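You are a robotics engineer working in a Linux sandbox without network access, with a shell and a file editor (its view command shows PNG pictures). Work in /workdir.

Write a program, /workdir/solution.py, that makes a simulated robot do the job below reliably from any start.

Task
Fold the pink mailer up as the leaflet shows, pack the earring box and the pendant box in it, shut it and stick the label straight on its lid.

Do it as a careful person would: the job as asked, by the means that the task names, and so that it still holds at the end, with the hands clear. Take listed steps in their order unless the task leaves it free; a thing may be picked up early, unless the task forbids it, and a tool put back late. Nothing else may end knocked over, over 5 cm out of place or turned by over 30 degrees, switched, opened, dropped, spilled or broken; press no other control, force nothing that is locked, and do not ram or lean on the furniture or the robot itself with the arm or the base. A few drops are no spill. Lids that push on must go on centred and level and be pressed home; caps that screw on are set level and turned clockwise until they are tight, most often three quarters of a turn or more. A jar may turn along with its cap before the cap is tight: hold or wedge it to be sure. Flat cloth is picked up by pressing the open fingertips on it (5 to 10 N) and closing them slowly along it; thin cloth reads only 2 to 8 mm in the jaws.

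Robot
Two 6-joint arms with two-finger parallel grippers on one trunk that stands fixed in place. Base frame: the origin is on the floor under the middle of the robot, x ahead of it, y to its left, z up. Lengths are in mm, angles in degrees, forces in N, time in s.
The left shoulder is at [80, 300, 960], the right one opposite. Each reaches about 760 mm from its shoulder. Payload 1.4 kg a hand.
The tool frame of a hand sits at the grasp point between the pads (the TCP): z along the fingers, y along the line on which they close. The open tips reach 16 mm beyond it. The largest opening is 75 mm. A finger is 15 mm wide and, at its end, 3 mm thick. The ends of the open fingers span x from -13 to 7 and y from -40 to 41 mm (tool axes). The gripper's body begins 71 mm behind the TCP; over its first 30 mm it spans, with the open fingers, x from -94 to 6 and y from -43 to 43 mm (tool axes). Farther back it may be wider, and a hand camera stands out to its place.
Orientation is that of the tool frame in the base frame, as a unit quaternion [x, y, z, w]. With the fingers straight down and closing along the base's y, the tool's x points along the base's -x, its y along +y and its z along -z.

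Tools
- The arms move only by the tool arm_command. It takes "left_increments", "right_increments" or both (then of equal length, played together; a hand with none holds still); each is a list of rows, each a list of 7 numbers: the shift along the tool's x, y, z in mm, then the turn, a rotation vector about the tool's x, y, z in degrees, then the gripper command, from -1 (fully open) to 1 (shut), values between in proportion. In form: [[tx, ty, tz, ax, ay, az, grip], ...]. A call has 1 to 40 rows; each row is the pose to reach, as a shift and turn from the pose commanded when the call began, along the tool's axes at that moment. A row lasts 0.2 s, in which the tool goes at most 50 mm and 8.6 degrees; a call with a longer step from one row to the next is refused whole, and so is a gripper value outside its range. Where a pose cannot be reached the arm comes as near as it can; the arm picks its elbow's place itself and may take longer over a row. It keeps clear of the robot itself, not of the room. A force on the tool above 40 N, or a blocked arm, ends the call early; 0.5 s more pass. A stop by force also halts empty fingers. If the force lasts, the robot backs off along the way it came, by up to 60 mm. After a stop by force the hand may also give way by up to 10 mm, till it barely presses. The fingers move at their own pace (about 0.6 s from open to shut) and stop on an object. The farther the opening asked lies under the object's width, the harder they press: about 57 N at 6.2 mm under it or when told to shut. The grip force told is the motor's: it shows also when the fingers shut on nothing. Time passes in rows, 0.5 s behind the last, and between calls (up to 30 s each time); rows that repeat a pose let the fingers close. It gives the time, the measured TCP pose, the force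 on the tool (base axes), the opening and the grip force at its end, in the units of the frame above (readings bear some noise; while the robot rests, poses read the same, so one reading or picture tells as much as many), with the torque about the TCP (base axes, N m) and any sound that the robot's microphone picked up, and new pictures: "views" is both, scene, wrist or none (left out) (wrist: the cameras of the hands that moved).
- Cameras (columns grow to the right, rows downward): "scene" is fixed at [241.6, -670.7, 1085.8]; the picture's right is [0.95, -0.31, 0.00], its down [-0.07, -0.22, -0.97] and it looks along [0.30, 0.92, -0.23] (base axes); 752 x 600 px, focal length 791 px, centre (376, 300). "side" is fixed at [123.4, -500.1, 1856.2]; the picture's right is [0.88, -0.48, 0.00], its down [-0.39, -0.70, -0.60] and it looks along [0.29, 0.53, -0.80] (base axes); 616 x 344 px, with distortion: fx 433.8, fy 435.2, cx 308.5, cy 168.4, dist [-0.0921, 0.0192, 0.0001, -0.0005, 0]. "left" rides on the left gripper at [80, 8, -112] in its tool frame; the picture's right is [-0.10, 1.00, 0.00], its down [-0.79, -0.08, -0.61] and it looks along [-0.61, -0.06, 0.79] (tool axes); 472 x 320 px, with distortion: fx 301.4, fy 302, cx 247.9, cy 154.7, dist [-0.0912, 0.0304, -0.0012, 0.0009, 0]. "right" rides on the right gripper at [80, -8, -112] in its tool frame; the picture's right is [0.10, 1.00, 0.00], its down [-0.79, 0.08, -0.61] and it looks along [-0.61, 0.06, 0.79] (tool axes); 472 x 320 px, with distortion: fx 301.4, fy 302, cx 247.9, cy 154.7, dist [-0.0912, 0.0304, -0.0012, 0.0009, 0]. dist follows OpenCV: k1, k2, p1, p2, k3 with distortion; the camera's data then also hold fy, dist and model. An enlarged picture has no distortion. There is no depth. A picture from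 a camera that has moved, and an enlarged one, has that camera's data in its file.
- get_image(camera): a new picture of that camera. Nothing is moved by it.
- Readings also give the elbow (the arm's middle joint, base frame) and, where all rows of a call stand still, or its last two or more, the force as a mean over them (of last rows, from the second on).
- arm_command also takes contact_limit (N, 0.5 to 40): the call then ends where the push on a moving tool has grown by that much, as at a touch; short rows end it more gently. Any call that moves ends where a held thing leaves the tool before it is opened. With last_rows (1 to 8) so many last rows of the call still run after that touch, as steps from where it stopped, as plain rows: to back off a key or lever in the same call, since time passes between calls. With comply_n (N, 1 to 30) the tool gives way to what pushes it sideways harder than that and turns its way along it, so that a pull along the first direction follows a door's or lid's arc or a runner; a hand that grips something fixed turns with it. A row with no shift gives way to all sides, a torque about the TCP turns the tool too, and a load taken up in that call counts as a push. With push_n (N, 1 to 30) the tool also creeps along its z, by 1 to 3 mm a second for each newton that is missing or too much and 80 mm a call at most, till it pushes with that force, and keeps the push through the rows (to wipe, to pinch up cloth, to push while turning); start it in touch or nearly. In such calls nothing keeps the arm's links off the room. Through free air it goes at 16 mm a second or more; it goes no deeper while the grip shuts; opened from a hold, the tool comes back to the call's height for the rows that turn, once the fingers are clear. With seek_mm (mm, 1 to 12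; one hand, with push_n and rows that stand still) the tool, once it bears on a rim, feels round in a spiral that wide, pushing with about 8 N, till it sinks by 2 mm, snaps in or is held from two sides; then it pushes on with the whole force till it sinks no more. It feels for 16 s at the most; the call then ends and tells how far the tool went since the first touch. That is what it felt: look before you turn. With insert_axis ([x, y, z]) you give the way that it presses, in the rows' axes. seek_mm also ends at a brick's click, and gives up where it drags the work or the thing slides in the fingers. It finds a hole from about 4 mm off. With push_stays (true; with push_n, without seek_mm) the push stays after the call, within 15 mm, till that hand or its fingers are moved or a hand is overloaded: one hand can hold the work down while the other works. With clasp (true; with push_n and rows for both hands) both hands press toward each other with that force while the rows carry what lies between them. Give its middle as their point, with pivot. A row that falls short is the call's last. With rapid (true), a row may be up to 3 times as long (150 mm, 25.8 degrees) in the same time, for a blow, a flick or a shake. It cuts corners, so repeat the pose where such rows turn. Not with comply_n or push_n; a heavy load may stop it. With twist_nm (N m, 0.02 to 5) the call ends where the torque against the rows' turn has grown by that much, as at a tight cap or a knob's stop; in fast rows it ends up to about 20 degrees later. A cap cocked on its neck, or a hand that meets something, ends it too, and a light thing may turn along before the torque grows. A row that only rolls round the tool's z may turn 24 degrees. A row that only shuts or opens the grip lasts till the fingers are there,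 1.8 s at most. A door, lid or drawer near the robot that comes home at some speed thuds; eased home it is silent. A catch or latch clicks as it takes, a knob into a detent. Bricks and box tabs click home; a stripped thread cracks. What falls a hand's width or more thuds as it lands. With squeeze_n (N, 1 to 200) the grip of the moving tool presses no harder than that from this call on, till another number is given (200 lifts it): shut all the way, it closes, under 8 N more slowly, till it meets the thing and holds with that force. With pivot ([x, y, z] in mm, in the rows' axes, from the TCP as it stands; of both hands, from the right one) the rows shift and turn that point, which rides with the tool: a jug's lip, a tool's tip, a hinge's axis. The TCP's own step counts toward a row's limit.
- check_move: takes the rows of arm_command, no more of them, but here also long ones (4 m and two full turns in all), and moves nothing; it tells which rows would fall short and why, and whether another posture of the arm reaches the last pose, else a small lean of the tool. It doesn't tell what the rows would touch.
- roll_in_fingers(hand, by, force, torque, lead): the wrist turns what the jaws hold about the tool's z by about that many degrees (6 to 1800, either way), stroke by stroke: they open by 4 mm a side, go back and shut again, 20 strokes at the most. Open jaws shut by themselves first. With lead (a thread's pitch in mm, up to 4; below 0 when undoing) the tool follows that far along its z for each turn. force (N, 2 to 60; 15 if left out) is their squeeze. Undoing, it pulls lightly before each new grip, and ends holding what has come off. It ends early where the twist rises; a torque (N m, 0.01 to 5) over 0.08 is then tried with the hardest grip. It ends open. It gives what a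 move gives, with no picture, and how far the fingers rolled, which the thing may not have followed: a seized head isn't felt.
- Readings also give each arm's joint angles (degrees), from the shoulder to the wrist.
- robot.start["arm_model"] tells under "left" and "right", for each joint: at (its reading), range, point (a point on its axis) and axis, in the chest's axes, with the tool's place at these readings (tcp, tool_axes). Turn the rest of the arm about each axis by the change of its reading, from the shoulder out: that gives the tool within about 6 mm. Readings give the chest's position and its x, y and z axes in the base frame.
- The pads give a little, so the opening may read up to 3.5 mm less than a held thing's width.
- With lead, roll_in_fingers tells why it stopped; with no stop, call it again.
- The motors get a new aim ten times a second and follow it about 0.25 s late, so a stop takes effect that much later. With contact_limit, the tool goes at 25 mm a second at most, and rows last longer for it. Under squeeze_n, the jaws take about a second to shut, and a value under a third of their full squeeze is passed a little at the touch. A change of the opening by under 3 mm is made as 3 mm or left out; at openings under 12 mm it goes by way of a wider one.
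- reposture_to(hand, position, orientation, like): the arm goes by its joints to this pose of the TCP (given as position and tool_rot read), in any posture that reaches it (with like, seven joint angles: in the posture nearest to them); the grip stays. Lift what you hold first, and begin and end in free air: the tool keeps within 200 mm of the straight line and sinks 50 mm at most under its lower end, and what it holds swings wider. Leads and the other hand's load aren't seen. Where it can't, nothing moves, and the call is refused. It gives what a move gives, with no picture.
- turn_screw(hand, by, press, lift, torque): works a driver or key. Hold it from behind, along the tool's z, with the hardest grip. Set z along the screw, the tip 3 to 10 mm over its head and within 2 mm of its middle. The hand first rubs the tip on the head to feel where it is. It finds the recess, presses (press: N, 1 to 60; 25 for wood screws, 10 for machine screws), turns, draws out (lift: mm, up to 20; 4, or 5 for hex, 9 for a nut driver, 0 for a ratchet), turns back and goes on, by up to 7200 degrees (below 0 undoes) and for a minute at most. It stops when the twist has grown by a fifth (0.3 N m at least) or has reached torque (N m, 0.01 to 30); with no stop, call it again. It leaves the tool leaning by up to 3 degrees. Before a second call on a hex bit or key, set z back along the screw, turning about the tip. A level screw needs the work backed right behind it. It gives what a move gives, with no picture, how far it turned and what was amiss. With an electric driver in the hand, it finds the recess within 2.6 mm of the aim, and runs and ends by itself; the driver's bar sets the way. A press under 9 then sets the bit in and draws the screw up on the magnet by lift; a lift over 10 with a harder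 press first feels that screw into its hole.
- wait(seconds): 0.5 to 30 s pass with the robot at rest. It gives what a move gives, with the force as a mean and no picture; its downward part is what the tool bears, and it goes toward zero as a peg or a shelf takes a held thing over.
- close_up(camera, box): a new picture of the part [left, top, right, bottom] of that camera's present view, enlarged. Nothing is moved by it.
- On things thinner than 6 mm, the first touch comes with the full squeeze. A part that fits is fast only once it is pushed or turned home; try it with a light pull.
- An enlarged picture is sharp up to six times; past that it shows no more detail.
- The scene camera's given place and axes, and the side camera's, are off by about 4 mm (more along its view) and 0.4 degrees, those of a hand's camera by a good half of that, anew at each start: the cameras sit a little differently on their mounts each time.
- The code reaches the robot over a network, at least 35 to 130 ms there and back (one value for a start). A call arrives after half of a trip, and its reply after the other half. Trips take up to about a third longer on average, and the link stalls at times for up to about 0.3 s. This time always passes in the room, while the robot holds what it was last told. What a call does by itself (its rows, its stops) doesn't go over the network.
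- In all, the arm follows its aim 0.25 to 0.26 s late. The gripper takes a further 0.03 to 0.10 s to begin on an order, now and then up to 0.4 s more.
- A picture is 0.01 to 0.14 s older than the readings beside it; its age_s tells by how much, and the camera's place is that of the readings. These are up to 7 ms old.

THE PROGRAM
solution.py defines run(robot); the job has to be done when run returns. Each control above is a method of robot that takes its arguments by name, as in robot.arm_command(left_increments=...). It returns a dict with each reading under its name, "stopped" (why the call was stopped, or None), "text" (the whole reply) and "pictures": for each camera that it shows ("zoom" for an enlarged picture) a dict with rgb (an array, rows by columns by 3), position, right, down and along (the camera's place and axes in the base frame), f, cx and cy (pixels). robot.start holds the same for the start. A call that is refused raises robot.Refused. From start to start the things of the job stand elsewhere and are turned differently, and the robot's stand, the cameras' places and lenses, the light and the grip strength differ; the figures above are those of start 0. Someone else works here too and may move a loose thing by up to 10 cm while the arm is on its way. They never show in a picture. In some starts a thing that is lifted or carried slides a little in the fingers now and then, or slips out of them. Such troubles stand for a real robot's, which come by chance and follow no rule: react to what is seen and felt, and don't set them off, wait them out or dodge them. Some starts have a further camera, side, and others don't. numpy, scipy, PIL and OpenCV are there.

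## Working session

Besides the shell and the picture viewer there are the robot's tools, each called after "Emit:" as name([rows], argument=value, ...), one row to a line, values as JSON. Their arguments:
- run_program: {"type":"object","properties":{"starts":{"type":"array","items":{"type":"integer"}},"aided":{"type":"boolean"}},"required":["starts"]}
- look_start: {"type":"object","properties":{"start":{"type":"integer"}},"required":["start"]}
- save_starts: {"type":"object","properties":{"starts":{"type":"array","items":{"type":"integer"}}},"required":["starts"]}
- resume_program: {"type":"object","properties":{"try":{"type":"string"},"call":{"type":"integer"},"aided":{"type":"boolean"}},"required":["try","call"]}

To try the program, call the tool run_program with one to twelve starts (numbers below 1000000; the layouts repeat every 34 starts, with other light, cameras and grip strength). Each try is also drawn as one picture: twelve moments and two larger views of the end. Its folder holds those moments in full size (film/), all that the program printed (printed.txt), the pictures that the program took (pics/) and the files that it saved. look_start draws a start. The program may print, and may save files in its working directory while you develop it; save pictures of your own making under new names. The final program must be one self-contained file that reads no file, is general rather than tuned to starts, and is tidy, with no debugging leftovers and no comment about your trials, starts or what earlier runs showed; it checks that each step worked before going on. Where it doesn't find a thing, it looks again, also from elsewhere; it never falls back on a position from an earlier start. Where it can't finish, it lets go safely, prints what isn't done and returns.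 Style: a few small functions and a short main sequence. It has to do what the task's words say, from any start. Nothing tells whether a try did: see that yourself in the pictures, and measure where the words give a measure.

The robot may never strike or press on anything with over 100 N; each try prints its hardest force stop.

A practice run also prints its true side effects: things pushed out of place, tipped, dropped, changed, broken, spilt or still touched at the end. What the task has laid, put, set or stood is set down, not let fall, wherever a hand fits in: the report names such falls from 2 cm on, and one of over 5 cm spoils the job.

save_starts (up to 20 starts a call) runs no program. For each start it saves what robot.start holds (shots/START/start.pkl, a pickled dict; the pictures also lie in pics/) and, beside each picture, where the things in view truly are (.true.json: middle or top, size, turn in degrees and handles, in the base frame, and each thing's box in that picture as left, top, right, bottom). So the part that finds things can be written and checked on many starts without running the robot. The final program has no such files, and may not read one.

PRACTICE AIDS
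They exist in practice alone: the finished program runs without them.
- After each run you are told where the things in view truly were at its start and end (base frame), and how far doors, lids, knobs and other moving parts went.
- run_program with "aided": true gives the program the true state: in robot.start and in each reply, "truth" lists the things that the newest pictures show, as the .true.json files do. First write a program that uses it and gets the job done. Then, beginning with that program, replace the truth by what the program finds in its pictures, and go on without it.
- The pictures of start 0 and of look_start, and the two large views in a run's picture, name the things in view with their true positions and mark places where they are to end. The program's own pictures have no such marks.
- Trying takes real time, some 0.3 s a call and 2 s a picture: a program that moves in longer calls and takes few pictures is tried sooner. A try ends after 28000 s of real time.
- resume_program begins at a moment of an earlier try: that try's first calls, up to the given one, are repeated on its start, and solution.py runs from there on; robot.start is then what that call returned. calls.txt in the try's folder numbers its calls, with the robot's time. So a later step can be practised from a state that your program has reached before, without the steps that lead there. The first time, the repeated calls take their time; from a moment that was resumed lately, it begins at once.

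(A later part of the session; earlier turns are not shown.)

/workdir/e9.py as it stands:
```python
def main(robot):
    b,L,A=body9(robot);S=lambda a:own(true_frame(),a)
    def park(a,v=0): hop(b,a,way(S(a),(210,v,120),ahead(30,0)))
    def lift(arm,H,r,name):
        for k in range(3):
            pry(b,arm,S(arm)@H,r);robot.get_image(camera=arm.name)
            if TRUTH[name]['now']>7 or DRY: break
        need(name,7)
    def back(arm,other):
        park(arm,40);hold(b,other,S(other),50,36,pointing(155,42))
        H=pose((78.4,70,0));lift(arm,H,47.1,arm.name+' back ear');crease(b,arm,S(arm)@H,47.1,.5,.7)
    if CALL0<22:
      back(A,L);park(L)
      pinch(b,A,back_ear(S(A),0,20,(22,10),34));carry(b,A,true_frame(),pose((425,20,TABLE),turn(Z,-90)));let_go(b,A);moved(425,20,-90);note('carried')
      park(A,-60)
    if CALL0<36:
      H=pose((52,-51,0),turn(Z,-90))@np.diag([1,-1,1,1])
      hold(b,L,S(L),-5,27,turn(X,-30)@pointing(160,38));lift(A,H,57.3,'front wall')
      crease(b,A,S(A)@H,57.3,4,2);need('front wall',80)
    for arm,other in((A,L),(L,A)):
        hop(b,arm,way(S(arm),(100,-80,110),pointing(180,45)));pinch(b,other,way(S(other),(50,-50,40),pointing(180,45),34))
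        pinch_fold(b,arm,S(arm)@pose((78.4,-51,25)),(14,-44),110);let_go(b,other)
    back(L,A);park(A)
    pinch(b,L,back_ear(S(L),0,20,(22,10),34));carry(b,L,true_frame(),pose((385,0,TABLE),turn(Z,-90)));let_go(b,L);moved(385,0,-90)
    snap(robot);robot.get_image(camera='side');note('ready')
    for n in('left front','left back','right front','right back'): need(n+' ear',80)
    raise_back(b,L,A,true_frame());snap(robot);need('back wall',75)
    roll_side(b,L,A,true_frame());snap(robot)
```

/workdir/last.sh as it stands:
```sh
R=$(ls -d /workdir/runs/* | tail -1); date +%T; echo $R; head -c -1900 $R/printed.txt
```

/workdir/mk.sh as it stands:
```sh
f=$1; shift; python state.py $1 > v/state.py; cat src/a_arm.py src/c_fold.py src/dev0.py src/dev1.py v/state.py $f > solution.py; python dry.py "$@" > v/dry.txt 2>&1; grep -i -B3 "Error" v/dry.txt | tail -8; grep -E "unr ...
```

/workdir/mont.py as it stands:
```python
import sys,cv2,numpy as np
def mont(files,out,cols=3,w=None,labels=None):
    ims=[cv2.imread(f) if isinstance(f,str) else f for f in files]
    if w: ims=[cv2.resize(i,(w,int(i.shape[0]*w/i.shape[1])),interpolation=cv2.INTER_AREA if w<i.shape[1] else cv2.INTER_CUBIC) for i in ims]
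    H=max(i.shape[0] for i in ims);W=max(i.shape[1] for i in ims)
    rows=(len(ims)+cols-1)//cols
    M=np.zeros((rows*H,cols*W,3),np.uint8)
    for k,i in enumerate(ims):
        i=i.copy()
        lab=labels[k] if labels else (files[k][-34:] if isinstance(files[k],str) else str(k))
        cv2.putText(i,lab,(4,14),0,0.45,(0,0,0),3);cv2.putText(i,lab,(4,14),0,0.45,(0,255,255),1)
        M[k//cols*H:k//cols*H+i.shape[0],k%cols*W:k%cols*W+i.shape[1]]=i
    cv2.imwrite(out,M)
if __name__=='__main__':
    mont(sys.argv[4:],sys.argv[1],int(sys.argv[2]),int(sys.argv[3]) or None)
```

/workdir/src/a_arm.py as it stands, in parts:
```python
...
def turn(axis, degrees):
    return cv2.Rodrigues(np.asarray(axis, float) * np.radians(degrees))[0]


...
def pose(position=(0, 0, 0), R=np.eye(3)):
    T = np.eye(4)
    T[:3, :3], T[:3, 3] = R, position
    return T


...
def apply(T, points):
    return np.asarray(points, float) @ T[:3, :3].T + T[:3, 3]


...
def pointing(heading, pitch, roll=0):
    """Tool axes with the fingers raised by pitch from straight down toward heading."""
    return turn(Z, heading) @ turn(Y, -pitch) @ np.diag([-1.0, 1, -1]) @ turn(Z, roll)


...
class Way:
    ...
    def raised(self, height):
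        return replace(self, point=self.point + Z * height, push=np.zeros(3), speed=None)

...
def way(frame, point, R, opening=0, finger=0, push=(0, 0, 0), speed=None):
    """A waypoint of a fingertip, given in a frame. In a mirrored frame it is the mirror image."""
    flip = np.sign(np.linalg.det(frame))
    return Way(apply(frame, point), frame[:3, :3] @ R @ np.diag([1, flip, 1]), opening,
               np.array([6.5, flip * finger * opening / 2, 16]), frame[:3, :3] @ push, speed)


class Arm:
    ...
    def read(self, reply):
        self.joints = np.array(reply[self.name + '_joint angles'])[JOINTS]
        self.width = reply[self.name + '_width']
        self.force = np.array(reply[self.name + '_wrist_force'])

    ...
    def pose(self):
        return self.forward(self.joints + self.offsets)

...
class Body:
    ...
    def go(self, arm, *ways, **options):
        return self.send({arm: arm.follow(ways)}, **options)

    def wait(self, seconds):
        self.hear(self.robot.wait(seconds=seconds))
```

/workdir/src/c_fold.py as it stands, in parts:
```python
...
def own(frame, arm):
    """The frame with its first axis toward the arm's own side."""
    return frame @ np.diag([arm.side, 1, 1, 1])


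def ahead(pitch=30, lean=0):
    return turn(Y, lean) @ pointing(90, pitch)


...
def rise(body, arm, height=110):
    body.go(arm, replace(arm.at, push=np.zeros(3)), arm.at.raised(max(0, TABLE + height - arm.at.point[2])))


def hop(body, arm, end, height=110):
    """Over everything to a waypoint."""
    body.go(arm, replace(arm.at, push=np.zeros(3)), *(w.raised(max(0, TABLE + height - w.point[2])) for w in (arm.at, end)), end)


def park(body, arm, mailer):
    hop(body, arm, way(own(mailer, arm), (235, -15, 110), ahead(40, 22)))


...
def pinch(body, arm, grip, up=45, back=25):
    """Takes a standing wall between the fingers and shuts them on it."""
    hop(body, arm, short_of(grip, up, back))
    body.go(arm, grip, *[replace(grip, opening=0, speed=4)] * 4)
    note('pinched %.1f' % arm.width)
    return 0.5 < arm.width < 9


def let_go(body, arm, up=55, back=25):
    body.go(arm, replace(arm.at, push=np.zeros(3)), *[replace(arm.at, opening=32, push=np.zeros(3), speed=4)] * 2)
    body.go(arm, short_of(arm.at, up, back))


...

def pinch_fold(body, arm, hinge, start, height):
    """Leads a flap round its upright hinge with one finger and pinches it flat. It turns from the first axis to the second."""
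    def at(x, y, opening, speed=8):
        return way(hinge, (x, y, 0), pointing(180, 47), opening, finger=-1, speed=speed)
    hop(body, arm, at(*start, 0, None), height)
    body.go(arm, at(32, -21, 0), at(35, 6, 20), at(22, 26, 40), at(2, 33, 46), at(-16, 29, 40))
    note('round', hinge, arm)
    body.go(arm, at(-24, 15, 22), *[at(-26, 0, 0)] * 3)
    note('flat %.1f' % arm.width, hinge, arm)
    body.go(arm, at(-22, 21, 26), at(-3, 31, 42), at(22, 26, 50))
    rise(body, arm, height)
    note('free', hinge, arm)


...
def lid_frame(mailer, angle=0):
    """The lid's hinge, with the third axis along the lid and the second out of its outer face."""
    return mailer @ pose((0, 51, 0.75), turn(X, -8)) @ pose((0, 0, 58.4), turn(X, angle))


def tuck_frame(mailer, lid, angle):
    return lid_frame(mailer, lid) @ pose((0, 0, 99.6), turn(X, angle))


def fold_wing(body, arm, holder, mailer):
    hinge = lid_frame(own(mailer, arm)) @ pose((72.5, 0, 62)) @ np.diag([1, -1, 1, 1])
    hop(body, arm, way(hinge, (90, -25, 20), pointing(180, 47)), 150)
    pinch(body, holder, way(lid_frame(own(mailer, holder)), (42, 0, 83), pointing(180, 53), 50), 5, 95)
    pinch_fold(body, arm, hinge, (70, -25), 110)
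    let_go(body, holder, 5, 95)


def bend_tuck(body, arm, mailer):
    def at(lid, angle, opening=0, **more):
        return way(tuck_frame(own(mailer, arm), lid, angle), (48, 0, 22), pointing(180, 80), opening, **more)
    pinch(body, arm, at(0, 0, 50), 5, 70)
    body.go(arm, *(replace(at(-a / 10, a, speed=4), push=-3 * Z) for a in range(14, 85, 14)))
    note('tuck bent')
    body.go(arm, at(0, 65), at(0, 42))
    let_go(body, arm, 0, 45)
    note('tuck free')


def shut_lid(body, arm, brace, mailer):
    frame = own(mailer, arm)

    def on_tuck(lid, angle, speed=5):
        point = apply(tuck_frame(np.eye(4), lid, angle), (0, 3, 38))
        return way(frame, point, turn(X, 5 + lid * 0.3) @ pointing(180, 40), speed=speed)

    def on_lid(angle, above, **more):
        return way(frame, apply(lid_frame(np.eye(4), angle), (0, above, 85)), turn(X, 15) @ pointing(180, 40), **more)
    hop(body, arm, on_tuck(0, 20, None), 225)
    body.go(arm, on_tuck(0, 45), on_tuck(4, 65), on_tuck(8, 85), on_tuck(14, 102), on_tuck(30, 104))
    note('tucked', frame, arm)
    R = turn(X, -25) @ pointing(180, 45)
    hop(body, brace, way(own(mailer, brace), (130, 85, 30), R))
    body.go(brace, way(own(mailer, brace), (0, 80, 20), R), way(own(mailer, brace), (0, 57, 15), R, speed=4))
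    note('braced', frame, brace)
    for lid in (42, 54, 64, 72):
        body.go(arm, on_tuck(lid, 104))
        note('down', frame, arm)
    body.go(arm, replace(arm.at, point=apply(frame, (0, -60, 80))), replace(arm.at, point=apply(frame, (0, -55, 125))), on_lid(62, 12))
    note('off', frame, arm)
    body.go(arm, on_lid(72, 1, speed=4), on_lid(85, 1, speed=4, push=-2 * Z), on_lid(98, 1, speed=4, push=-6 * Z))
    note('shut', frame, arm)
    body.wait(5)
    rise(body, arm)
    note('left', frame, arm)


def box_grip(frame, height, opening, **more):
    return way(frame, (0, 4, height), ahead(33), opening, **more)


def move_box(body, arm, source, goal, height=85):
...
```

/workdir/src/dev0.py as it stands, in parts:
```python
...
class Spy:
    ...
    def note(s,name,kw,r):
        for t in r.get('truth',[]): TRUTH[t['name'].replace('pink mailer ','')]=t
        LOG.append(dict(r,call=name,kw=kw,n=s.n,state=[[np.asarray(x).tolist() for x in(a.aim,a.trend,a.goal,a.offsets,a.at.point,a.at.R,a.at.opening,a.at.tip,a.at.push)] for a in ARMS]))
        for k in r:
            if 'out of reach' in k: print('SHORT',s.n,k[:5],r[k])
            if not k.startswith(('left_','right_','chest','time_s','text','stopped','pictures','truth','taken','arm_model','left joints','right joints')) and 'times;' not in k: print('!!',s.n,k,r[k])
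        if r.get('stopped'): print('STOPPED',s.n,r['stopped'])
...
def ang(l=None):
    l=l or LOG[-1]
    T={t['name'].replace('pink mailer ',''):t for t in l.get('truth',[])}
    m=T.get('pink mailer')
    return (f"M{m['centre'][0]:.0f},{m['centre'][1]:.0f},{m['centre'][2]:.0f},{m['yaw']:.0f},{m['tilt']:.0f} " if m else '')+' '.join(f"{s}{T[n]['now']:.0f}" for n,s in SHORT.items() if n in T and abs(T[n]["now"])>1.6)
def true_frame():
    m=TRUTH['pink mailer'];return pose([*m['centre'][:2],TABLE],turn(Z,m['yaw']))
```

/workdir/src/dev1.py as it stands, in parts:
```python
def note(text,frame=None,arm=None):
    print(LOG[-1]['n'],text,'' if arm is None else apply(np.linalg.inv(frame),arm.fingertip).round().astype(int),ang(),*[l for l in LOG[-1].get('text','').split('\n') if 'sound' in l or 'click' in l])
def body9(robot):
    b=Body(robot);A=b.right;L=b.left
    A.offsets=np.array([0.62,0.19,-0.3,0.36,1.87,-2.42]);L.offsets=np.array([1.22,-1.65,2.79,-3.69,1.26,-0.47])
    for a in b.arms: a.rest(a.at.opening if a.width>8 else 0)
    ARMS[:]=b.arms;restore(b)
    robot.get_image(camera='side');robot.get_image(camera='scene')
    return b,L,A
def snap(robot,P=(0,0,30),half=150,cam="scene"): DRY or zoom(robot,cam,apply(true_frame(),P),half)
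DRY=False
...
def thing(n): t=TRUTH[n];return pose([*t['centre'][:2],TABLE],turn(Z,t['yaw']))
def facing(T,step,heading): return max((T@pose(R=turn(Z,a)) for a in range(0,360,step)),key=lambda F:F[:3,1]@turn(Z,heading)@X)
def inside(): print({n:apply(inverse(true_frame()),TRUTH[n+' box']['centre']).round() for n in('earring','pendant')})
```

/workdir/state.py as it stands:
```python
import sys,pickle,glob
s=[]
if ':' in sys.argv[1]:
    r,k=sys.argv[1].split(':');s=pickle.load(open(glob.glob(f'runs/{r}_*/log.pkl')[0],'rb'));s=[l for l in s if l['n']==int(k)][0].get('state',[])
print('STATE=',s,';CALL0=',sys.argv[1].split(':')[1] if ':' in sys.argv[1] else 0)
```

Emit:
resume_program(try="046_start9", call=115, aided=true)

```text
start 9: the program crashed; ended at 412 s after 22 calls; force stops 1, the hardest at 40 N; side effects: none; picture: runs/047_start9/film.png
truly, at the start (base frame, mm): pink mailer middle [398.0, 17.0, 741.0], turned -76.0 degrees; earring box middle [448.0, 272.0, 749.0], turned 8.0 degrees; pink mailer inside top [402.0, 18.0, 742.0], turned -76.0 degrees; pendant box middle [369.0, 354.0, 749.0], turned 118.0 degrees; label middle [578.0, -217.0, 802.0], turned -81.0 degrees; black clay slug middle [435.0, -420.0, 747.0], turned -90.0 degrees; white clay slug middle [435.0, -485.0, 747.0], turned -90.0 degrees; pink mailer left inner wall middle [355.0, 183.0, 741.0], turned to -0.0 degrees (shut 90.0, open 0.0); pink mailer left front ear middle [297.0, 95.0, 741.0], turned to -0.0 degrees (shut 90.0, open 0.0); pink mailer left wall top middle [363.0, 154.0, 741.0], turned to -0.0 degrees (shut 90.0, open 0.0); pink mailer left outer wall middle [370.0, 124.0, 741.0], turned to -0.0 degrees (shut 90.0, open 0.0); purple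 clay slug middle [505.0, -425.0, 747.0], turned -90.0 degrees; pink clay slug middle [505.0, -490.0, 747.0], turned -90.0 degrees; pink mailer left back ear middle [449.0, 134.0, 741.0], turned to 0.0 degrees (shut 90.0, open 0.0); pink mailer front wall middle [321.0, -3.0, 741.0], turned to 0.0 degrees (shut 90.0, open 0.0); daisy clay bead middle [435.0, 370.0, 748.0], turned -90.0 degrees
truly, at the end (base frame, mm): pink mailer middle [401.0, -24.0, 741.0], turned -83.0 degrees; earring box middle [404.0, -33.0, 751.0], turned 5.0 degrees; pink mailer inside top [405.0, -23.0, 742.0], turned -83.0 degrees; pendant box middle [400.0, 0.0, 764.0], turned 95.0 degrees; label middle [578.0, -217.0, 802.0], turned -81.0 degrees; pink mailer right wall top middle [411.0, -102.0, 799.0], turned to 82.5 degrees (shut 90.0, open 0.0); pink mailer right lid wing middle [478.0, -109.0, 849.0], turned to 0.1 degrees (shut 90.0, open 0.0); pink mailer right front ear middle [382.0, -106.0, 769.0], turned to 89.4 degrees (shut 90.0, open 0.0); pink mailer right outer wall middle [411.0, -104.0, 770.0], turned to 89.5 degrees (shut 90.0, open 0.0); pink mailer right inner wall middle [411.0, -99.0, 771.0], turned to 96.7 degrees (shut 90.0, open 0.0); pink mailer left lid wing middle [454.0, 78.0, 849.0], turned to 0.3 degrees (shut 90.0, open 0.0); pink mailer right back ear middle [443.0, -98.0, 771.0], turned to 89.7 degrees (shut 90.0, open 0.0); pink mailer left wall top middle [391.0, 54.0, 799.0], turned to 82.3 degrees (shut 90.0, open 0.0); pink mailer left outer wall middle [391.0, 57.0, 770.0], turned to 89.5 degrees (shut 90.0, open 0.0); pink mailer left inner wall middle [391.0, 51.0, 771.0], turned to 96.9 degrees (shut 90.0, open 0.0); pink mailer left back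 ear middle [423.0, 58.0, 771.0], turned to 89.7 degrees (shut 90.0, open 0.0)
truly, parts that move: pink mailer left inner wall turns from 90 (shut) to 0 (open) degrees: -0 at the start, -0 to 105.9 on the way, 96.9 at the end; pink mailer left front ear turns from 90 (shut) to 0 (open) degrees: -0 at the start, -0 to 90.8 on the way, 89.4 at the end; pink mailer left wall top turns from 90 (shut) to 0 (open) degrees: -0 at the start, -0 to 99.3 on the way, 82.3 at the end; pink mailer left outer wall turns from 90 (shut) to 0 (open) degrees: -0 at the start, -0.6 to 89.8 on the way, 89.5 at the end; pink mailer left back ear turns from 90 (shut) to 0 (open) degrees: 0 at the start, 0 to 91.7 on the way, 89.7 at the end; pink mailer front wall turns from 90 (shut) to 0 (open) degrees: 0 at the start, 0 to 88.9 on the way, 88.9 at the end; pink mailer right back ear turns from 90 (shut) to 0 (open) degrees: 92.1 at the start, 89.4 to 92.6 on the way, 89.7 at the end; pink mailer right outer wall turns from 90 (shut) to 0 (open) degrees: 0.1 at the start, -0.7 to 90.1 on the way, 89.5 at the end
120 gripped 48.6 [-1  3  2] M386,1,741,-85,0 rFE89 rBE89 rO90 rT82 rI97
123 set [-1  2  4] M388,0,741,-85,0 F89 B83 rFE89 lBE90 rBE90 lO90 lT82 lI97 rO90 rT82 rI97
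127 pushed  M395,-18,741,-83,0 F89 B83 lBE90 lO90 lT82 lI97 rT82 rI97
{'earring': array([ 9.,  1., 11.]), 'pendant': array([-372.,   20.,    9.])}
130 gripped 46.6 [-2  2  2] M395,-18,741,-83,0 rFE89 rBE90 rO90 rT82 rI97
!! 133 stops so far 1, the hardest at 40 N
STOPPED 133 stopped in row 10 (left hand): the force on the tool passed its limit at 40 N (the readings are from after the stop); the commanded pose is now the measured one
133 set [10  6 38] M401,-24,741,-83,0 F89 B83 rFE89 lBE90 lO90 lT82 lI97 rO90 rT82 rI97
!! 134 stops so far 1, the hardest at 40 N
{'earring': array([ 9.,  2., 11.]), 'pendant': array([-24.,   2.,  24.])}
!! 136 stops so far 1, the hardest at 40 N
!! 137 stops so far 1, the hardest at 40 N
137 packed  M401,-24,741,-83,0 rFE89 lBE90 rBE90 lO90 lT82 lI97 rO90 rT82 rI97
unreachable right [ 515. -174.  890.] [  4.  63.  35.  86.  44. -95.] 41
Traceback (most recent call last):
  File "solution.py", line 461, in run
    try: main(robot)
         ~~~~^^^^^^^
  File "solution.py", line 503, in main
    fold_wing(b,A,L,M());fold_wing(b,L,A,M());park(b,L,M());snap(robot,(0,0,90))
    ~~~~~~~~~^^^^^^^^^^^
  File "solution.py", line 378, in fold_wing
    hop(body, arm, way(hinge, (90, -25, 20), pointing(180, 47)), 150)
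    ~~~^^^^^^^^^^^^^^^^^^^^^^^^^^^^^^^^^^^^^^^^^^^^^^^^^^^^^^^^^^^^^^
  File "solution.py", line 241, in hop
    body.go(arm, replace(arm.at, push=np.zeros(3)), *(w.raised(max(0, TABLE + height - w.point[2])) for w in (arm.at, end)), end)
    ~~~~~~~^^^^^^^^^^^^^^^^^^^^^^^^^^^^^^^^^^^^^^^^^^^^^^^^^^^^^^^^^^^^^^^^^^^^^^^^^^^^^^^^^^^^^^^^^^^^^^^^^^^^^^^^^^^^^^^^^^^^^^
  File "solution.py", line 213, in go
    return self.send({arm: arm.follow(ways)}, **options)
                           ~~~~~~~~~~^^^^^^
  File "solution.py", line 176, in follow
    unreachable(self, end, joints, miss)
    ~~~~~~~~~~~^^^^^^^^^^^^^^^^^^^^^^^^^
  File "solution.py", line 488, in unreachable
    assert DRY or miss<15
           ^^^^^^^^^^^^^^
AssertionError
```

```bash
cd /workdir && . ./last.sh; python mont.py v/a.jpg 3 460 $(ls $R/pics/*zoom.png | tail -3)
```

```text
08:30:14
/workdir/runs/047_start9
120 gripped 48.6 [-1  3  2] M386,1,741,-85,0 rFE89 rBE89 rO90 rT82 rI97
123 set [-1  2  4] M388,0,741,-85,0 F89 B83 rFE89 lBE90 rBE90 lO90 lT82 lI97 rO90 rT82 rI97
127 pushed  M395,-18,741,-83,0 F89 B83 lBE90 lO90 lT82 lI97 rT82 rI97
{'earring': array([ 9.,  1., 11.]), 'pendant': array([-372.,   20.,    9.])}
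130 gripped 46.6 [-2  2  2] M395,-18,741,-83,0 rFE89 rBE90 rO90 rT82 rI97
!! 133 stops so far 1, the hardest at 40 N
STOPPED 133 stopped in row 10 (left hand): the force on ls: cannot access '/workdir/runs/047_start9/pics/*zoom.png': No such file or directory
Traceback (most recent call last):
  File "/workdir/mont.py", line 15, in <module>
    mont(sys.argv[4:],sys.argv[1],int(sys.argv[2]),int(sys.argv[3]) or None)
    ~~~~^^^^^^^^^^^^^^^^^^^^^^^^^^^^^^^^^^^^^^^^^^^^^^^^^^^^^^^^^^^^^^^^^^^^
  File "/workdir/mont.py", line 5, in mont
    H=max(i.shape[0] for i in ims);W=max(i.shape[1] for i in ims)
ValueError: max() iterable argument is empty
```

View /workdir/v/a.jpg

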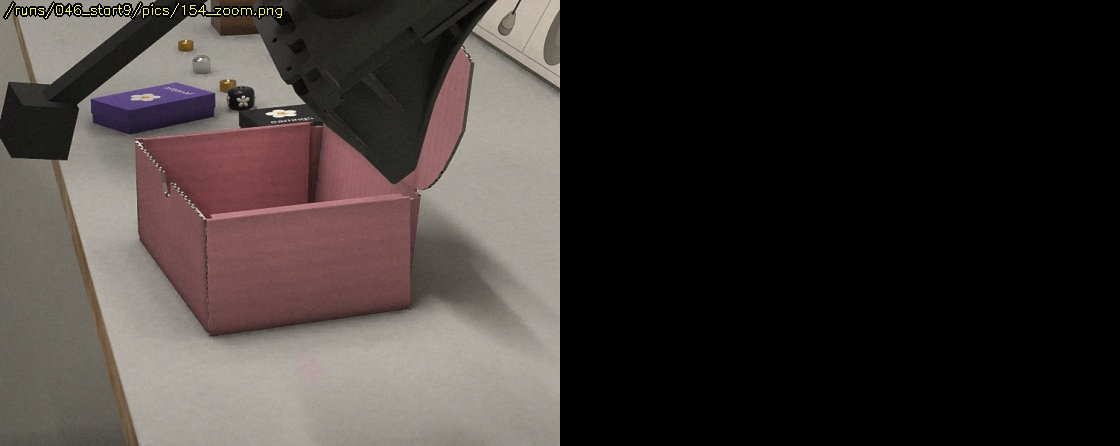

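```bash
cd /workdir && python - <<'E'
s=open('src/c_fold.py').read()
i=s.index("def box_grip")
s=s[:i]+'''def move_box(body, arm, source, mailer, place, pitch, height=85):
    def at(frame, height, opening, **more):
        return way(frame, (0, 2, height), ahead(pitch), opening, **more)
    goal = mailer @ place
    hop(body, arm, at(source, 35, 75))
    body.go(arm, at(source, 8, 75, speed=5), at(source, 3, 75, speed=2.5), *[at(source, 3, 0, speed=8)] * 3, squeeze_n=25)
    note('gripped %.1f' % arm.width, source, arm)
    hop(body, arm, at(mailer @ pose((-170, -15, 0)) @ place, height, 0), height)
    body.go(arm, at(mailer @ pose((0, -12, 0)) @ place, height, 0), at(goal, 70, 0), at(goal, 20, 0, speed=5))
    body.go(arm, at(goal, 4, 0, speed=2.5, push=-2 * Z), *[at(goal, 4, arm.width + 10, speed=20)] * 4)
    note('set', goal, arm)
    rise(body, arm)
'''
s=s.replace("hinge = lid_frame(own(mailer, arm)) @","hinge = lid_frame(own(mailer, arm), 8) @").replace("pointing(180, 47)","pointing(180, pitch)").replace("def pinch_fold(body, arm, hinge, start, height)","def pinch_fold(body, arm, hinge, start, pitch)")
s=s.replace("hop(body, arm, at(*start, 0, None), height)","hop(body, arm, at(*start, 0, None))").replace("    rise(body, arm, height)\n    note('free'","    rise(body, arm)\n    note('free'")
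s=s.replace("(90, -25, 20), pointing(180, pitch)), 150)","(90, -25, 0), pointing(180, 55)))").replace("(70, -25), 110)","(70, -25), 55)")
s=s.replace("way(lid_frame(own(mailer, holder)), (42, 0, 83), pointing(180, 53), 50)","way(lid_frame(own(mailer, holder), 8), (42, 0, 83), pointing(180, 53), 60)")
s=s.replace("pinch(body, arm, at(0, 0, 50), 5, 70)","pinch(body, arm, at(3, 0, 60), 5, 70)")
open('src/c_fold.py','w').write(s)
s=open('e9.py').read().replace("(14,-44),110)","(14,-44),45)");open('e9.py','w').write(s)
s=open('src/dev0.py').read().replace("'left joints',","'stops so','left hand out','right hand out','left joints',");open('src/dev0.py','w').write(s)
E
cat > e11.py <<'E'
def main(robot):
    b,L,A=body9(robot);S=lambda a:own(true_frame(),a);M=true_frame
    if CALL0<120:
      move_box(b,L,facing(thing('pendant box'),180,0),M(),pose((18,3,0)),33);robot.get_image(camera='left');inside();park(b,L,M())
      move_box(b,L,facing(thing('earring box'),90,0),M(),pose((-40,3,0),turn(Z,-90)),20);robot.get_image(camera='left');inside()
      b.go(L,L.at,squeeze_n=200);park(b,L,M());note('packed')
    fold_wing(b,A,L,M());fold_wing(b,L,A,M());park(b,L,M());snap(robot,(0,0,90))
    bend_tuck(b,A,M());snap(robot,(0,0,90))
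    shut_lid(b,A,L,M());park(b,A,M());park(b,L,M());snap(robot);b.wait(10);note('end')
E
sh mk.sh e11.py 047:118
```

```text
(no output)
```

Emit:
resume_program(try="047_start9", call=118, aided=true)

```text
start 9: the program ran to its end; ended at 563 s after 64 calls; force stops 0; side effects: none; picture: runs/048_start9/film.png
truly, at the start (base frame, mm): pink mailer middle [398.0, 17.0, 741.0], turned -76.0 degrees; earring box middle [448.0, 272.0, 749.0], turned 8.0 degrees; pink mailer inside top [402.0, 18.0, 742.0], turned -76.0 degrees; pendant box middle [369.0, 354.0, 749.0], turned 118.0 degrees; label middle [578.0, -217.0, 802.0], turned -81.0 degrees; black clay slug middle [435.0, -420.0, 747.0], turned -90.0 degrees; white clay slug middle [435.0, -485.0, 747.0], turned -90.0 degrees; pink mailer left inner wall middle [355.0, 183.0, 741.0], turned to -0.0 degrees (shut 90.0, open 0.0); pink mailer left front ear middle [297.0, 95.0, 741.0], turned to -0.0 degrees (shut 90.0, open 0.0); pink mailer left wall top middle [363.0, 154.0, 741.0], turned to -0.0 degrees (shut 90.0, open 0.0); pink mailer left outer wall middle [370.0, 124.0, 741.0], turned to -0.0 degrees (shut 90.0, open 0.0); purple clay slug middle [505.0, -425.0, 747.0], turned -90.0 degrees; pink clay slug middle [505.0, -490.0, 747.0], turned -90.0 degrees; pink mailer left back ear middle [449.0, 134.0, 741.0], turned to 0.0 degrees (shut 90.0, open 0.0); pink mailer front wall middle [321.0, -3.0, 741.0], turned to 0.0 degrees (shut 90.0, open 0.0); daisy clay bead middle [435.0, 370.0, 748.0], turned -90.0 degrees
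truly, at the end (base frame, mm): pink mailer middle [384.0, -4.0, 741.0], turned -79.0 degrees; earring box middle [382.0, 38.0, 751.0], turned -80.0 degrees; pink mailer inside top [388.0, -4.0, 742.0], turned -79.0 degrees; pendant box middle [388.0, -20.0, 751.0], turned 99.0 degrees; label middle [578.0, -217.0, 802.0], turned -81.0 degrees; pink mailer right wall top middle [399.0, -82.0, 799.0], turned to 82.3 degrees (shut 90.0, open 0.0); pink mailer right lid wing middle [402.0, -74.0, 813.0], turned to 90.9 degrees (shut 90.0, open 0.0); pink mailer left wall top middle [369.0, 73.0, 799.0], turned to 82.9 degrees (shut 90.0, open 0.0); pink mailer left lid wing middle [375.0, 67.0, 813.0], turned to 91.8 degrees (shut 90.0, open 0.0); pink mailer right outer wall middle [399.0, -84.0, 770.0], turned to 89.6 degrees (shut 90.0, open 0.0); pink mailer right front ear middle [371.0, -87.0, 768.0], turned to 89.5 degrees (shut 90.0, open 0.0); pink mailer right inner wall middle [398.0, -79.0, 771.0], turned to 97.0 degrees (shut 90.0, open 0.0); pink mailer right back ear middle [430.0, -75.0, 771.0], turned to 89.4 degrees (shut 90.0, open 0.0); pink mailer left outer wall middle [369.0, 75.0, 770.0], turned to 89.6 degrees (shut 90.0, open 0.0); pink mailer left inner wall middle [370.0, 70.0, 771.0], turned to 96.3 degrees (shut 90.0, open 0.0); pink mailer left back ear middle [401.0, 79.0, 771.0], turned to 89.4 degrees (shut 90.0, open 0.0)
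truly, parts that move: pink mailer left inner wall turns from 90 (shut) to 0 (open) degrees: -0 at the start, -0 to 96.9 on the way, 96.3 at the end; pink mailer left front ear turns from 90 (shut) to 0 (open) degrees: -0 at the start, -0 to -0 on the way, -0 at the end; pink mailer left wall top turns from 90 (shut) to 0 (open) degrees: -0 at the start, -0 to 82.9 on the way, 82.9 at the end; pink mailer left outer wall turns from 90 (shut) to 0 (open) degrees: -0 at the start, -0 to 89.6 on the way, 89.6 at the end; pink mailer left back ear turns from 90 (shut) to 0 (open) degrees: 0 at the start, 0 to 89.7 on the way, 89.4 at the end; pink mailer front wall turns from 90 (shut) to 0 (open) degrees: 0 at the start, 0 to 91.3 on the way, 91.3 at the end; pink mailer left lid wing turns from 90 (shut) to 0 (open) degrees: 0.3 at the start, 0.3 to 172 on the way, 91.8 at the end; pink mailer right lid wing turns from 90 (shut) to 0 (open) degrees: 0.1 at the start, 0.1 to 172.1 on the way, 90.9 at the end
122 gripped 46.6 [-1  1  0] M386,1,741,-85,0 rFE89 rBE89 rO90 rT82 rI97
125 set [2 2 8] M387,0,741,-85,0 F89 B83 rFE89 lBE90 rBE90 lO90 lT82 lI97 rO90 rT82 rI97
{'earring': array([-266.,   84.,    9.]), 'pendant': array([17.,  1., 11.])}
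130 gripped 48.4 [1 4 4] M387,0,741,-85,0 rFE89 rBE90 rO90 rT82 rI97
133 set [2 1 2] M387,0,741,-85,0 F89 B82 Lid-4 rFE89 lBE90 rBE90 lO90 lT82 lI97 rO90 rI97
{'earring': array([-40.,   1.,  11.]), 'pendant': array([17.,  1., 11.])}
137 packed  M387,0,741,-85,0 rFE89 lBE90 rBE90 lO90 lT82 lI97 rO90 rT82 rI97
140 pinched 1.4  M386,-1,741,-84,0 B83 Lid6 lBE90 rBE90 lO90 lT82 lI97 rT82
142 round [-14  31  -2] M384,-3,741,-85,0 B83 Lid7 lBE90 rBE90 lT82 rO90 rT82 rI97 rW134
143 flat 4.8 [-20   5  -3] M387,-1,741,-85,0 B83 Lid7 lBE90 rBE90 lT82 rO90 rT82 rI97 rW172
145 free [23 26  0] M387,-2,741,-84,0 B83 Lid7 lBE90 rBE90 lT82 rO90 rT82 rI97 rW91
150 pinched 1.4  M383,-6,741,-82,0 B83 Lid7 lBE90 rBE90 lT82 rO90 rT82 rI97 rW91
152 round [-14  31  -2] M382,-5,741,-82,0 B83 Lid7 lBE90 rBE90 lO90 lT82 lI97 rT82 lW123 rW91
153 flat 3.7 [-21   3  -2] M383,-8,741,-81,0 B83 Lid7 lBE90 rBE90 lO90 lT82 lI97 rT82 lW172 rW91
155 free [23 24 -1] M384,-6,741,-82,0 B83 Lid8 lBE90 rBE90 lO90 lT82 lI97 rT82 lW92 rW91
161 pinched 1.1  M375,-5,741,-84,0 B83 Tk3 rFE89 rBE90 lT82 rO90 rT82 rI97 lW92 rW91
162 tuck bent  M375,-6,748,-84,7 F89 B83 Lid4 Tk79 rFE89 rBE90 rO90 rT82 rI97 lW92 rW91
165 tuck free  M385,-2,741,-84,0 B83 Tk38 rFE89 rBE90 lT82 rO90 rT82 rI97 lW92 rW91
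168 tucked [ -5  -1 147] M381,-1,741,-84,0 F89 B91 Lid28 Tk38 lT83 lI97 rO90 rT82 rI97 lW92 rW91
170 braced [-1 54 10] M381,-1,741,-84,0 B91 Lid28 Tk38 lBE90 rBE90 lO90 lT83 lI97 rI97 lW92 rW91
171 down [ -7 -23 123] M387,2,741,-85,0 B91 Lid50 Tk38 lBE90 rBE90 lO90 lT83 lI97 rI97 lW92 rW91
172 down [ -7 -35 103] M388,2,741,-85,0 F89 B91 Lid64 Tk38 lBE90 rBE90 lO90 lT83 lI97 lW92 rW91
173 down [ -5 -41  84] M389,1,741,-85,0 F89 B91 Lid76 Tk38 lBE90 rBE90 lO90 lT83 lI97 lW92 rW91
174 down [ -4 -44  68] M390,0,741,-84,0 F89 B91 Lid85 Tk38 lBE90 rBE90 lO90 lI97 rT82 lW92 rW91
175 off [ -4 -14 120] M389,-2,742,-82,1 F89 B83 Lid61 Tk38 lBE90 rBE90 lO90 lT83 lI96 lW92 rW91
176 shut [  7 -29  59] M387,-4,741,-81,0 F91 B86 Lid94 Tk-4 rFE90 lBE89 rO90 rT82 rI97 lW92 rW91
178 left [  2 -22 109] M388,-2,741,-81,0 F91 B83 Lid68 lBE89 rBE89 lO90 lI96 rT82 lW92 rW91
182 end  M384,-4,741,-79,0 rFE90 lBE89 rBE89 lO90 lT83 lI96 rO90 rT82 rI97 lW92 rW91
```

```bash
cd /workdir && . ./last.sh; python mont.py v/a.jpg 3 460 $(ls $R/pics/*zoom.png | tail -3)
```

```text
08:34:20
/workdir/runs/048_start9
122 gripped 46.6 [-1  1  0] M386,1,741,-85,0 rFE89 rBE89 rO90 rT82 rI97
125 set [2 2 8] M387,0,741,-85,0 F89 B83 rFE89 lBE90 rBE90 lO90 lT82 lI97 rO90 rT82 rI97
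{'earring': array([-266.,   84.,    9.]), 'pendant': array([17.,  1., 11.])}
130 gripped 48.4 [1 4 4] M387,0,741,-85,0 rFE89 rBE90 rO90 rT82 rI97
133 set [2 1 2] M387,0,741,-85,0 F89 B82 Lid-4 rFE89 lBE90 rBE90 lO90 lT82 lI97 rO90 rI97
{'earring': array([-40.,   1.,  11.]), 'pendant': array([17.,  1., 11.])}
137 packed  M387,0,741,-85,0 rFE89 lBE90 rBE90 lO90 lT82 lI97 rO90 rT82 rI97
140 pinc
```

```bash
cd /workdir && python - <<'E'
s=open('src/c_fold.py').read()
i=s.index("def bend_tuck");j=s.index("def shut_lid")
s=s[:i]+s[j:]
i=s.index("    hop(body, arm, on_tuck(0, 20");j=s.index("    note('tucked'")
s=s[:i]+'''
    def tuck_grip(angle, opening=0, **more):
        return way(tuck_frame(own(mailer, brace), angle / 16, angle), (52, 0, 26), pointing(180, 88), opening, **more)
    hop(body, arm, way(frame, (130, -30, 185), turn(X, 15) @ pointing(180, 45)))
    pinch(body, brace, tuck_grip(0, 60), 5, 70)
    body.go(brace, *(replace(tuck_grip(a, speed=4), push=-2 * Z) for a in range(16, 97, 16)))
    note('tuck bent')
    body.go(arm, on_tuck(6, 96).raised(25), on_tuck(6, 98, 3))
    let_go(body, brace, 0, 60, 14)
    note('handed', frame, arm)
    body.go(arm, on_tuck(14, 103), on_tuck(30, 104))
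'''+s[j:]
s=s.replace("def let_go(body, arm, up=55, back=25):","def let_go(body, arm, up=55, back=25, opening=32):").replace("opening=32, push","opening=opening, push")
s=s.replace("turn(X, 5 + lid * 0.3) @ pointing(180, 40)","turn(X, 12 + lid * 0.2) @ pointing(180, 40)")
open('src/c_fold.py','w').write(s)
E
cat > e11.py <<'E'
def main(robot):
    b,L,A=body9(robot);S=lambda a:own(true_frame(),a);M=true_frame
    shut_lid(b,L,A,M());park(b,A,M());park(b,L,M());snap(robot);b.wait(10);robot.get_image(camera='side');note('end')
E
sh mk.sh e11.py 048:158
```

```text
unreachable right [ 463. -118.  930.] [   1.   59.   56.   86.    6. -118.] 77
unreachable right [ 463. -118.  930.] [   1.   59.   56.   86.    6. -118.] 77
unreachable right [456. -49. 923.] [ 10.  35. 109. -24.   6. -22.] 8
unreachable right [456. -49. 923.] [ 10.  35. 109. -24.   6. -22.] 8
unreachable right [456. -49. 923.] [ 10.  35. 109. -24.   6. -22.] 8
unreachable right [456. -49. 923.] [ 10.  35. 109. -24.   6. -22.] 8
unreachable right [456. -49. 923.] [ 10.  35. 109. -24.   6. -22.] 8
unreachable right [446. -50. 923.] [ 10.  31. 117. -34.   6. -34.] 5
unreachable right [416. -53. 896.] [ 11.  46. 139. -86.   7. -95.] 33
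unreachable right [416. -53. 896.] [ 11.  46. 139. -86.   7. -95.] 33
unreachable right [416. -53. 896.] [ 11.  46. 139. -86.   7. -95.] 33
unreachable right [416. -53. 896.] [ 11.  46. 139. -86.   7. -95.] 33
unreachable right [ 420. -113.  896.] [   0.   33.  136.  -22.    6. -118.] 113
unreachable right [ 420. -113.  896.] [   0.   33.  136.  -22.    6. -118.] 113
unreachable right [ 420. -113.  896.] [   0.   33.  136.  -22.    6. -118.] 113
unreachable right [ 472. -125.  850.] [ 10.  72.  35.  86.  43. -84.] 59
unreachable right [ 472. -125.  770.] [ 10.  76.  36.  86.  43. -84.] 12
TIGHT r:main496/shut_lid/pinch/hop joint -0
TIGHT r:main496/shut_lid/pinch joint -0
TIGHT r:main496/shut_lid joint 2
TIGHT r:main496/shut_lid/let_go joint -0
TIGHT r:main496/shut_lid/hop joint -0
TIGHT l:main496/park/hop platCmd 22
```

```bash
cd /workdir && python - <<'E'
s=open('src/c_fold.py').read()
i=s.index("\n    def tuck_grip");j=s.index("    note('tucked'")
s=s[:i]+'''    hop(body, arm, on_tuck(-5, 25, None), 220)
    body.go(arm, on_tuck(0, 40), on_tuck(14, 45), on_tuck(28, 49), on_tuck(42, 52))
'''+s[j:]
s=s.replace("(0, 3, 38)","(0, 3, 41)").replace("(0, 80, 20), R), way(own(mailer, brace), (0, 57, 15)","(0, 80, 28), R), way(own(mailer, brace), (0, 58, 28)")
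s=s.replace("for lid in (42, 54, 64, 72):\n        body.go(arm, on_tuck(lid, 104))","for step in ((50, 64), (53, 82), (56, 102), (64, 103), (73, 103)):\n        body.go(arm, on_tuck(*step))")
s=s.replace("def shut_lid",'''def bend_tuck(body, arm, mailer):
    def at(lid, angle, opening=0, **more):
        return way(tuck_frame(own(mailer, arm), lid, angle), (48, 0, 22), pointing(180, 75), opening, **more)
    pinch(body, arm, at(3, 0, 60), 5, 60)
    body.go(arm, *(replace(at(-a / 14, a, speed=4), push=-Z) for a in range(14, 85, 14)))
    note('tuck bent')
    body.go(arm, at(0, 65), at(0, 42))
    let_go(body, arm, 0, 45)
    note('tuck free')


def shut_lid''')
open('src/c_fold.py','w').write(s)
s=open('src/dev1.py').read()
s=s.replace("def note(text,frame=None,arm=None):\n","def note(text,frame=None,arm=None):\n").replace("ang(),*[l","brief(),*[l")
s+='''LAST=set()
def brief():
    a=ang().split();o=[x for x in a if x not in LAST];pre=lambda x:x.rstrip('0123456789,-');keep={x for x in LAST if pre(x) not in map(pre,a)};LAST.clear();LAST.update(keep,a);return ' '.join(o)
'''
open('src/dev1.py','w').write(s)
E
sed -i 's/shut_lid(b,L,A,M())/shut_lid(b,A,L,M())/' e11.py; sh mk.sh e11.py 048:165
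```

```text
(no output)
```

Emit:
resume_program(try="048_start9", call=165, aided=true)

```text
start 9: the program ran to its end; ended at 565 s after 20 calls; force stops 0; side effects: none; picture: runs/049_start9/film.png
truly, at the start (base frame, mm): pink mailer middle [398.0, 17.0, 741.0], turned -76.0 degrees; earring box middle [448.0, 272.0, 749.0], turned 8.0 degrees; pink mailer inside top [402.0, 18.0, 742.0], turned -76.0 degrees; pendant box middle [369.0, 354.0, 749.0], turned 118.0 degrees; label middle [578.0, -217.0, 802.0], turned -81.0 degrees; black clay slug middle [435.0, -420.0, 747.0], turned -90.0 degrees; white clay slug middle [435.0, -485.0, 747.0], turned -90.0 degrees; pink mailer left inner wall middle [355.0, 183.0, 741.0], turned to -0.0 degrees (shut 90.0, open 0.0); pink mailer left front ear middle [297.0, 95.0, 741.0], turned to -0.0 degrees (shut 90.0, open 0.0); pink mailer left wall top middle [363.0, 154.0, 741.0], turned to -0.0 degrees (shut 90.0, open 0.0); pink mailer left outer wall middle [370.0, 124.0, 741.0], turned to -0.0 degrees (shut 90.0, open 0.0); purple clay slug middle [505.0, -425.0, 747.0], turned -90.0 degrees; pink clay slug middle [505.0, -490.0, 747.0], turned -90.0 degrees; pink mailer left back ear middle [449.0, 134.0, 741.0], turned to 0.0 degrees (shut 90.0, open 0.0); pink mailer front wall middle [321.0, -3.0, 741.0], turned to 0.0 degrees (shut 90.0, open 0.0); daisy clay bead middle [435.0, 370.0, 748.0], turned -90.0 degrees
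truly, at the end (base frame, mm): pink mailer middle [386.0, -49.0, 741.0], turned -74.0 degrees; earring box middle [379.0, -8.0, 751.0], turned -75.0 degrees; pink mailer inside top [390.0, -48.0, 742.0], turned -74.0 degrees; pendant box middle [390.0, -64.0, 751.0], turned 105.0 degrees; label middle [578.0, -217.0, 802.0], turned -81.0 degrees; pink mailer right wall top middle [408.0, -125.0, 799.0], turned to 82.2 degrees (shut 90.0, open 0.0); pink mailer right lid wing middle [411.0, -117.0, 814.0], turned to 91.8 degrees (shut 90.0, open 0.0); pink mailer right outer wall middle [408.0, -127.0, 770.0], turned to 89.6 degrees (shut 90.0, open 0.0); pink mailer right back ear middle [439.0, -116.0, 771.0], turned to 89.4 degrees (shut 90.0, open 0.0); pink mailer left wall top middle [365.0, 27.0, 799.0], turned to 83.0 degrees (shut 90.0, open 0.0); pink mailer left lid wing middle [372.0, 22.0, 814.0], turned to 91.8 degrees (shut 90.0, open 0.0); pink mailer tuck flap middle [346.0, -60.0, 873.0], turned to 11.1 degrees (shut 90.0, open 0.0); pink mailer left outer wall middle [364.0, 29.0, 770.0], turned to 89.6 degrees (shut 90.0, open 0.0); pink mailer left inner wall middle [366.0, 24.0, 771.0], turned to 96.3 degrees (shut 90.0, open 0.0); pink mailer lid middle [405.0, -44.0, 830.0], turned to 58.2 degrees (shut 90.0, open 0.0); pink mailer left back ear middle [396.0, 36.0, 771.0], turned to 89.5 degrees (shut 90.0, open 0.0)
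truly, parts that move: pink mailer left inner wall turns from 90 (shut) to 0 (open) degrees: -0 at the start, -0 to 96.9 on the way, 96.3 at the end; pink mailer left front ear turns from 90 (shut) to 0 (open) degrees: -0 at the start, -0 to -0 on the way, -0 at the end; pink mailer left wall top turns from 90 (shut) to 0 (open) degrees: -0 at the start, -0 to 83 on the way, 83 at the end; pink mailer left outer wall turns from 90 (shut) to 0 (open) degrees: -0 at the start, -0 to 89.6 on the way, 89.6 at the end; pink mailer left back ear turns from 90 (shut) to 0 (open) degrees: 0 at the start, 0 to 89.7 on the way, 89.5 at the end; pink mailer front wall turns from 90 (shut) to 0 (open) degrees: 0 at the start, 0 to 91.3 on the way, 91.3 at the end; pink mailer left lid wing turns from 90 (shut) to 0 (open) degrees: 0.3 at the start, 0.3 to 172 on the way, 91.8 at the end; pink mailer right lid wing turns from 90 (shut) to 0 (open) degrees: 0.1 at the start, 0.1 to 172 on the way, 91.8 at the end
169 tucked [ -5 -31 158] M367,-1,741,-84,0 F89 B91 Lid23 Tk54 rFE89 lT83 lI97 rT82 rI97 lW92 rW92
171 braced [-1 56 24] lBE90 rBE90 lO90
172 down [ -3 -42 132] Lid44 Tk43
173 down [ -4 -42 113] M375,-1,741,-86,0 Lid57 Tk38
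174 down [ -5 -38  96] M386,1,741,-86,0 Lid68
175 down [ -4 -42  80] M387,1,741,-86,0 Lid77
176 down [ -5 -45  64] Lid87
177 off [ -3 -13 118] M386,0,743,-85,2 B83 Lid62 rBE89 lI96
178 shut [  5 -28  60] M384,-2,741,-84,0 F91 B86 Lid93 rFE90 lBE89 rO90
180 left [  0 -23 111] M384,0,741,-84,0 B83 Lid67 Tk10
185 end  M386,-49,741,-74,0 Tk11
```

```bash
cd /workdir && cat > e12.py <<'E'
def main(robot):
    b,L,A=body9(robot);S=lambda a:own(true_frame(),a);frame=S(A)
    def on_tuck(lid, angle, speed=5):
        point = apply(tuck_frame(np.eye(4), lid, angle), (0, 3, 41))
        return way(frame, point, turn(X, 12 + lid * 0.2) @ pointing(180, 40), speed=speed)
    def n(t):
        if DRY: return
        T=S(A)@pose((0,51,.75),turn(X,TRUTH['back wall']['now']-90))@pose((0,0,58.4),turn(X,TRUTH['lid']['now']))@pose((0,0,99.6),turn(X,TRUTH['tuck flap']['now']))
        note(str(t),T,A)
    hop(b,A,on_tuck(-5,25,None),220);n('hop');snap(robot,(0,20,140),130)
    for s in((0,40),(7,43),(14,45),(21,47),(28,49),(35,50),(42,52)):
        b.go(A,on_tuck(*s));n(s)
        if s[0] in(14,42): snap(robot,(0,20,140),130)
E
sh mk.sh e12.py 048:165
```

```text
(no output)
```

Emit:
resume_program(try="048_start9", call=165, aided=true)

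```text
start 9: the program ran to its end; ended at 511 s after 13 calls; force stops 0; side effects: mailer flap is still touched; picture: runs/050_start9/film.png
truly, at the start (base frame, mm): pink mailer middle [398.0, 17.0, 741.0], turned -76.0 degrees; earring box middle [448.0, 272.0, 749.0], turned 8.0 degrees; pink mailer inside top [402.0, 18.0, 742.0], turned -76.0 degrees; pendant box middle [369.0, 354.0, 749.0], turned 118.0 degrees; label middle [578.0, -217.0, 802.0], turned -81.0 degrees; black clay slug middle [435.0, -420.0, 747.0], turned -90.0 degrees; white clay slug middle [435.0, -485.0, 747.0], turned -90.0 degrees; pink mailer left inner wall middle [355.0, 183.0, 741.0], turned to -0.0 degrees (shut 90.0, open 0.0); pink mailer left front ear middle [297.0, 95.0, 741.0], turned to -0.0 degrees (shut 90.0, open 0.0); pink mailer left wall top middle [363.0, 154.0, 741.0], turned to -0.0 degrees (shut 90.0, open 0.0); pink mailer left outer wall middle [370.0, 124.0, 741.0], turned to -0.0 degrees (shut 90.0, open 0.0); purple clay slug middle [505.0, -425.0, 747.0], turned -90.0 degrees; pink clay slug middle [505.0, -490.0, 747.0], turned -90.0 degrees; pink mailer left back ear middle [449.0, 134.0, 741.0], turned to 0.0 degrees (shut 90.0, open 0.0); pink mailer front wall middle [321.0, -3.0, 741.0], turned to 0.0 degrees (shut 90.0, open 0.0); daisy clay bead middle [435.0, 370.0, 748.0], turned -90.0 degrees
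truly, at the end (base frame, mm): pink mailer middle [370.0, -2.0, 741.0], turned -86.0 degrees; earring box middle [369.0, 37.0, 751.0], turned -87.0 degrees; label middle [578.0, -217.0, 802.0], turned -81.0 degrees; pink mailer tuck flap middle [351.0, -3.0, 894.0], turned to 54.3 degrees (shut 90.0, open 0.0); pink mailer lid middle [398.0, 0.0, 844.0], turned to 24.0 degrees (shut 90.0, open 0.0); pink mailer right lid wing middle [383.0, -73.0, 836.0], turned to 92.0 degrees (shut 90.0, open 0.0); pink mailer left lid wing middle [373.0, 70.0, 836.0], turned to 92.1 degrees (shut 90.0, open 0.0); pink mailer right wall top middle [375.0, -81.0, 799.0], turned to 82.4 degrees (shut 90.0, open 0.0); pink mailer left wall top middle [365.0, 77.0, 799.0], turned to 82.6 degrees (shut 90.0, open 0.0); pink mailer front wall middle [318.0, -5.0, 770.0], turned to 88.9 degrees (shut 90.0, open 0.0); pink mailer back wall middle [420.0, 1.0, 770.0], turned to 91.3 degrees (shut 90.0, open 0.0); pink mailer right outer wall middle [375.0, -83.0, 770.0], turned to 89.6 degrees (shut 90.0, open 0.0); pink mailer left inner wall middle [365.0, 74.0, 771.0], turned to 96.6 degrees (shut 90.0, open 0.0); pink mailer left front ear middle [335.0, 75.0, 769.0], turned to 89.4 degrees (shut 90.0, open 0.0); pink mailer left outer wall middle [364.0, 79.0, 770.0], turned to 89.6 degrees (shut 90.0, open 0.0); pink mailer left back ear middle [393.0, 78.0, 768.0], turned to 89.5 degrees (shut 90.0, open 0.0)
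truly, parts that move: pink mailer left inner wall turns from 90 (shut) to 0 (open) degrees: -0 at the start, -0 to 96.8 on the way, 96.6 at the end; pink mailer left front ear turns from 90 (shut) to 0 (open) degrees: -0 at the start, -0 to 89.4 on the way, 89.4 at the end; pink mailer left wall top turns from 90 (shut) to 0 (open) degrees: -0 at the start, -0 to 82.6 on the way, 82.6 at the end; pink mailer left outer wall turns from 90 (shut) to 0 (open) degrees: -0 at the start, -0 to 89.6 on the way, 89.6 at the end; pink mailer left back ear turns from 90 (shut) to 0 (open) degrees: 0 at the start, 0 to 89.7 on the way, 89.5 at the end; pink mailer front wall turns from 90 (shut) to 0 (open) degrees: 0 at the start, 0 to 88.9 on the way, 88.9 at the end; pink mailer right lid wing turns from 90 (shut) to 0 (open) degrees: 92 at the start, 92 to 92 on the way, 92 at the end; pink mailer tuck flap turns from 90 (shut) to 0 (open) degrees: 37.8 at the start, 37.8 to 54.3 on the way, 54.3 at the end
168 hop [-1 30 32] M382,-2,741,-84,0 B83 Tk38 lBE90 rBE90 lO90 lT82 lI97 rO90 rT82 lW92 rW92
170 (0, 40) [-1  6 38] F89
171 (7, 43) [ 0  2 42] M381,-1,741,-84,0 Lid5
172 (14, 45) [-1  2 40] M370,-2,741,-86,0 Lid7 Tk41
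174 (21, 47) [-1  2 38] B86 Lid8 Tk45
175 (28, 49) [-1  2 37] B89 Lid10 Tk52 lBE89 rBE89
176 (35, 50) [-2  2 32] B91 Lid15 Tk54 lBE90 rBE90 lT83
177 (42, 52) [-2  3 28] Lid24
```

```bash
cd /workdir && . ./last.sh >/dev/null; python mont.py v/a.jpg 3 440 $(ls $R/pics/*zoom.png | tail -3)
```

```text
(no output)
```

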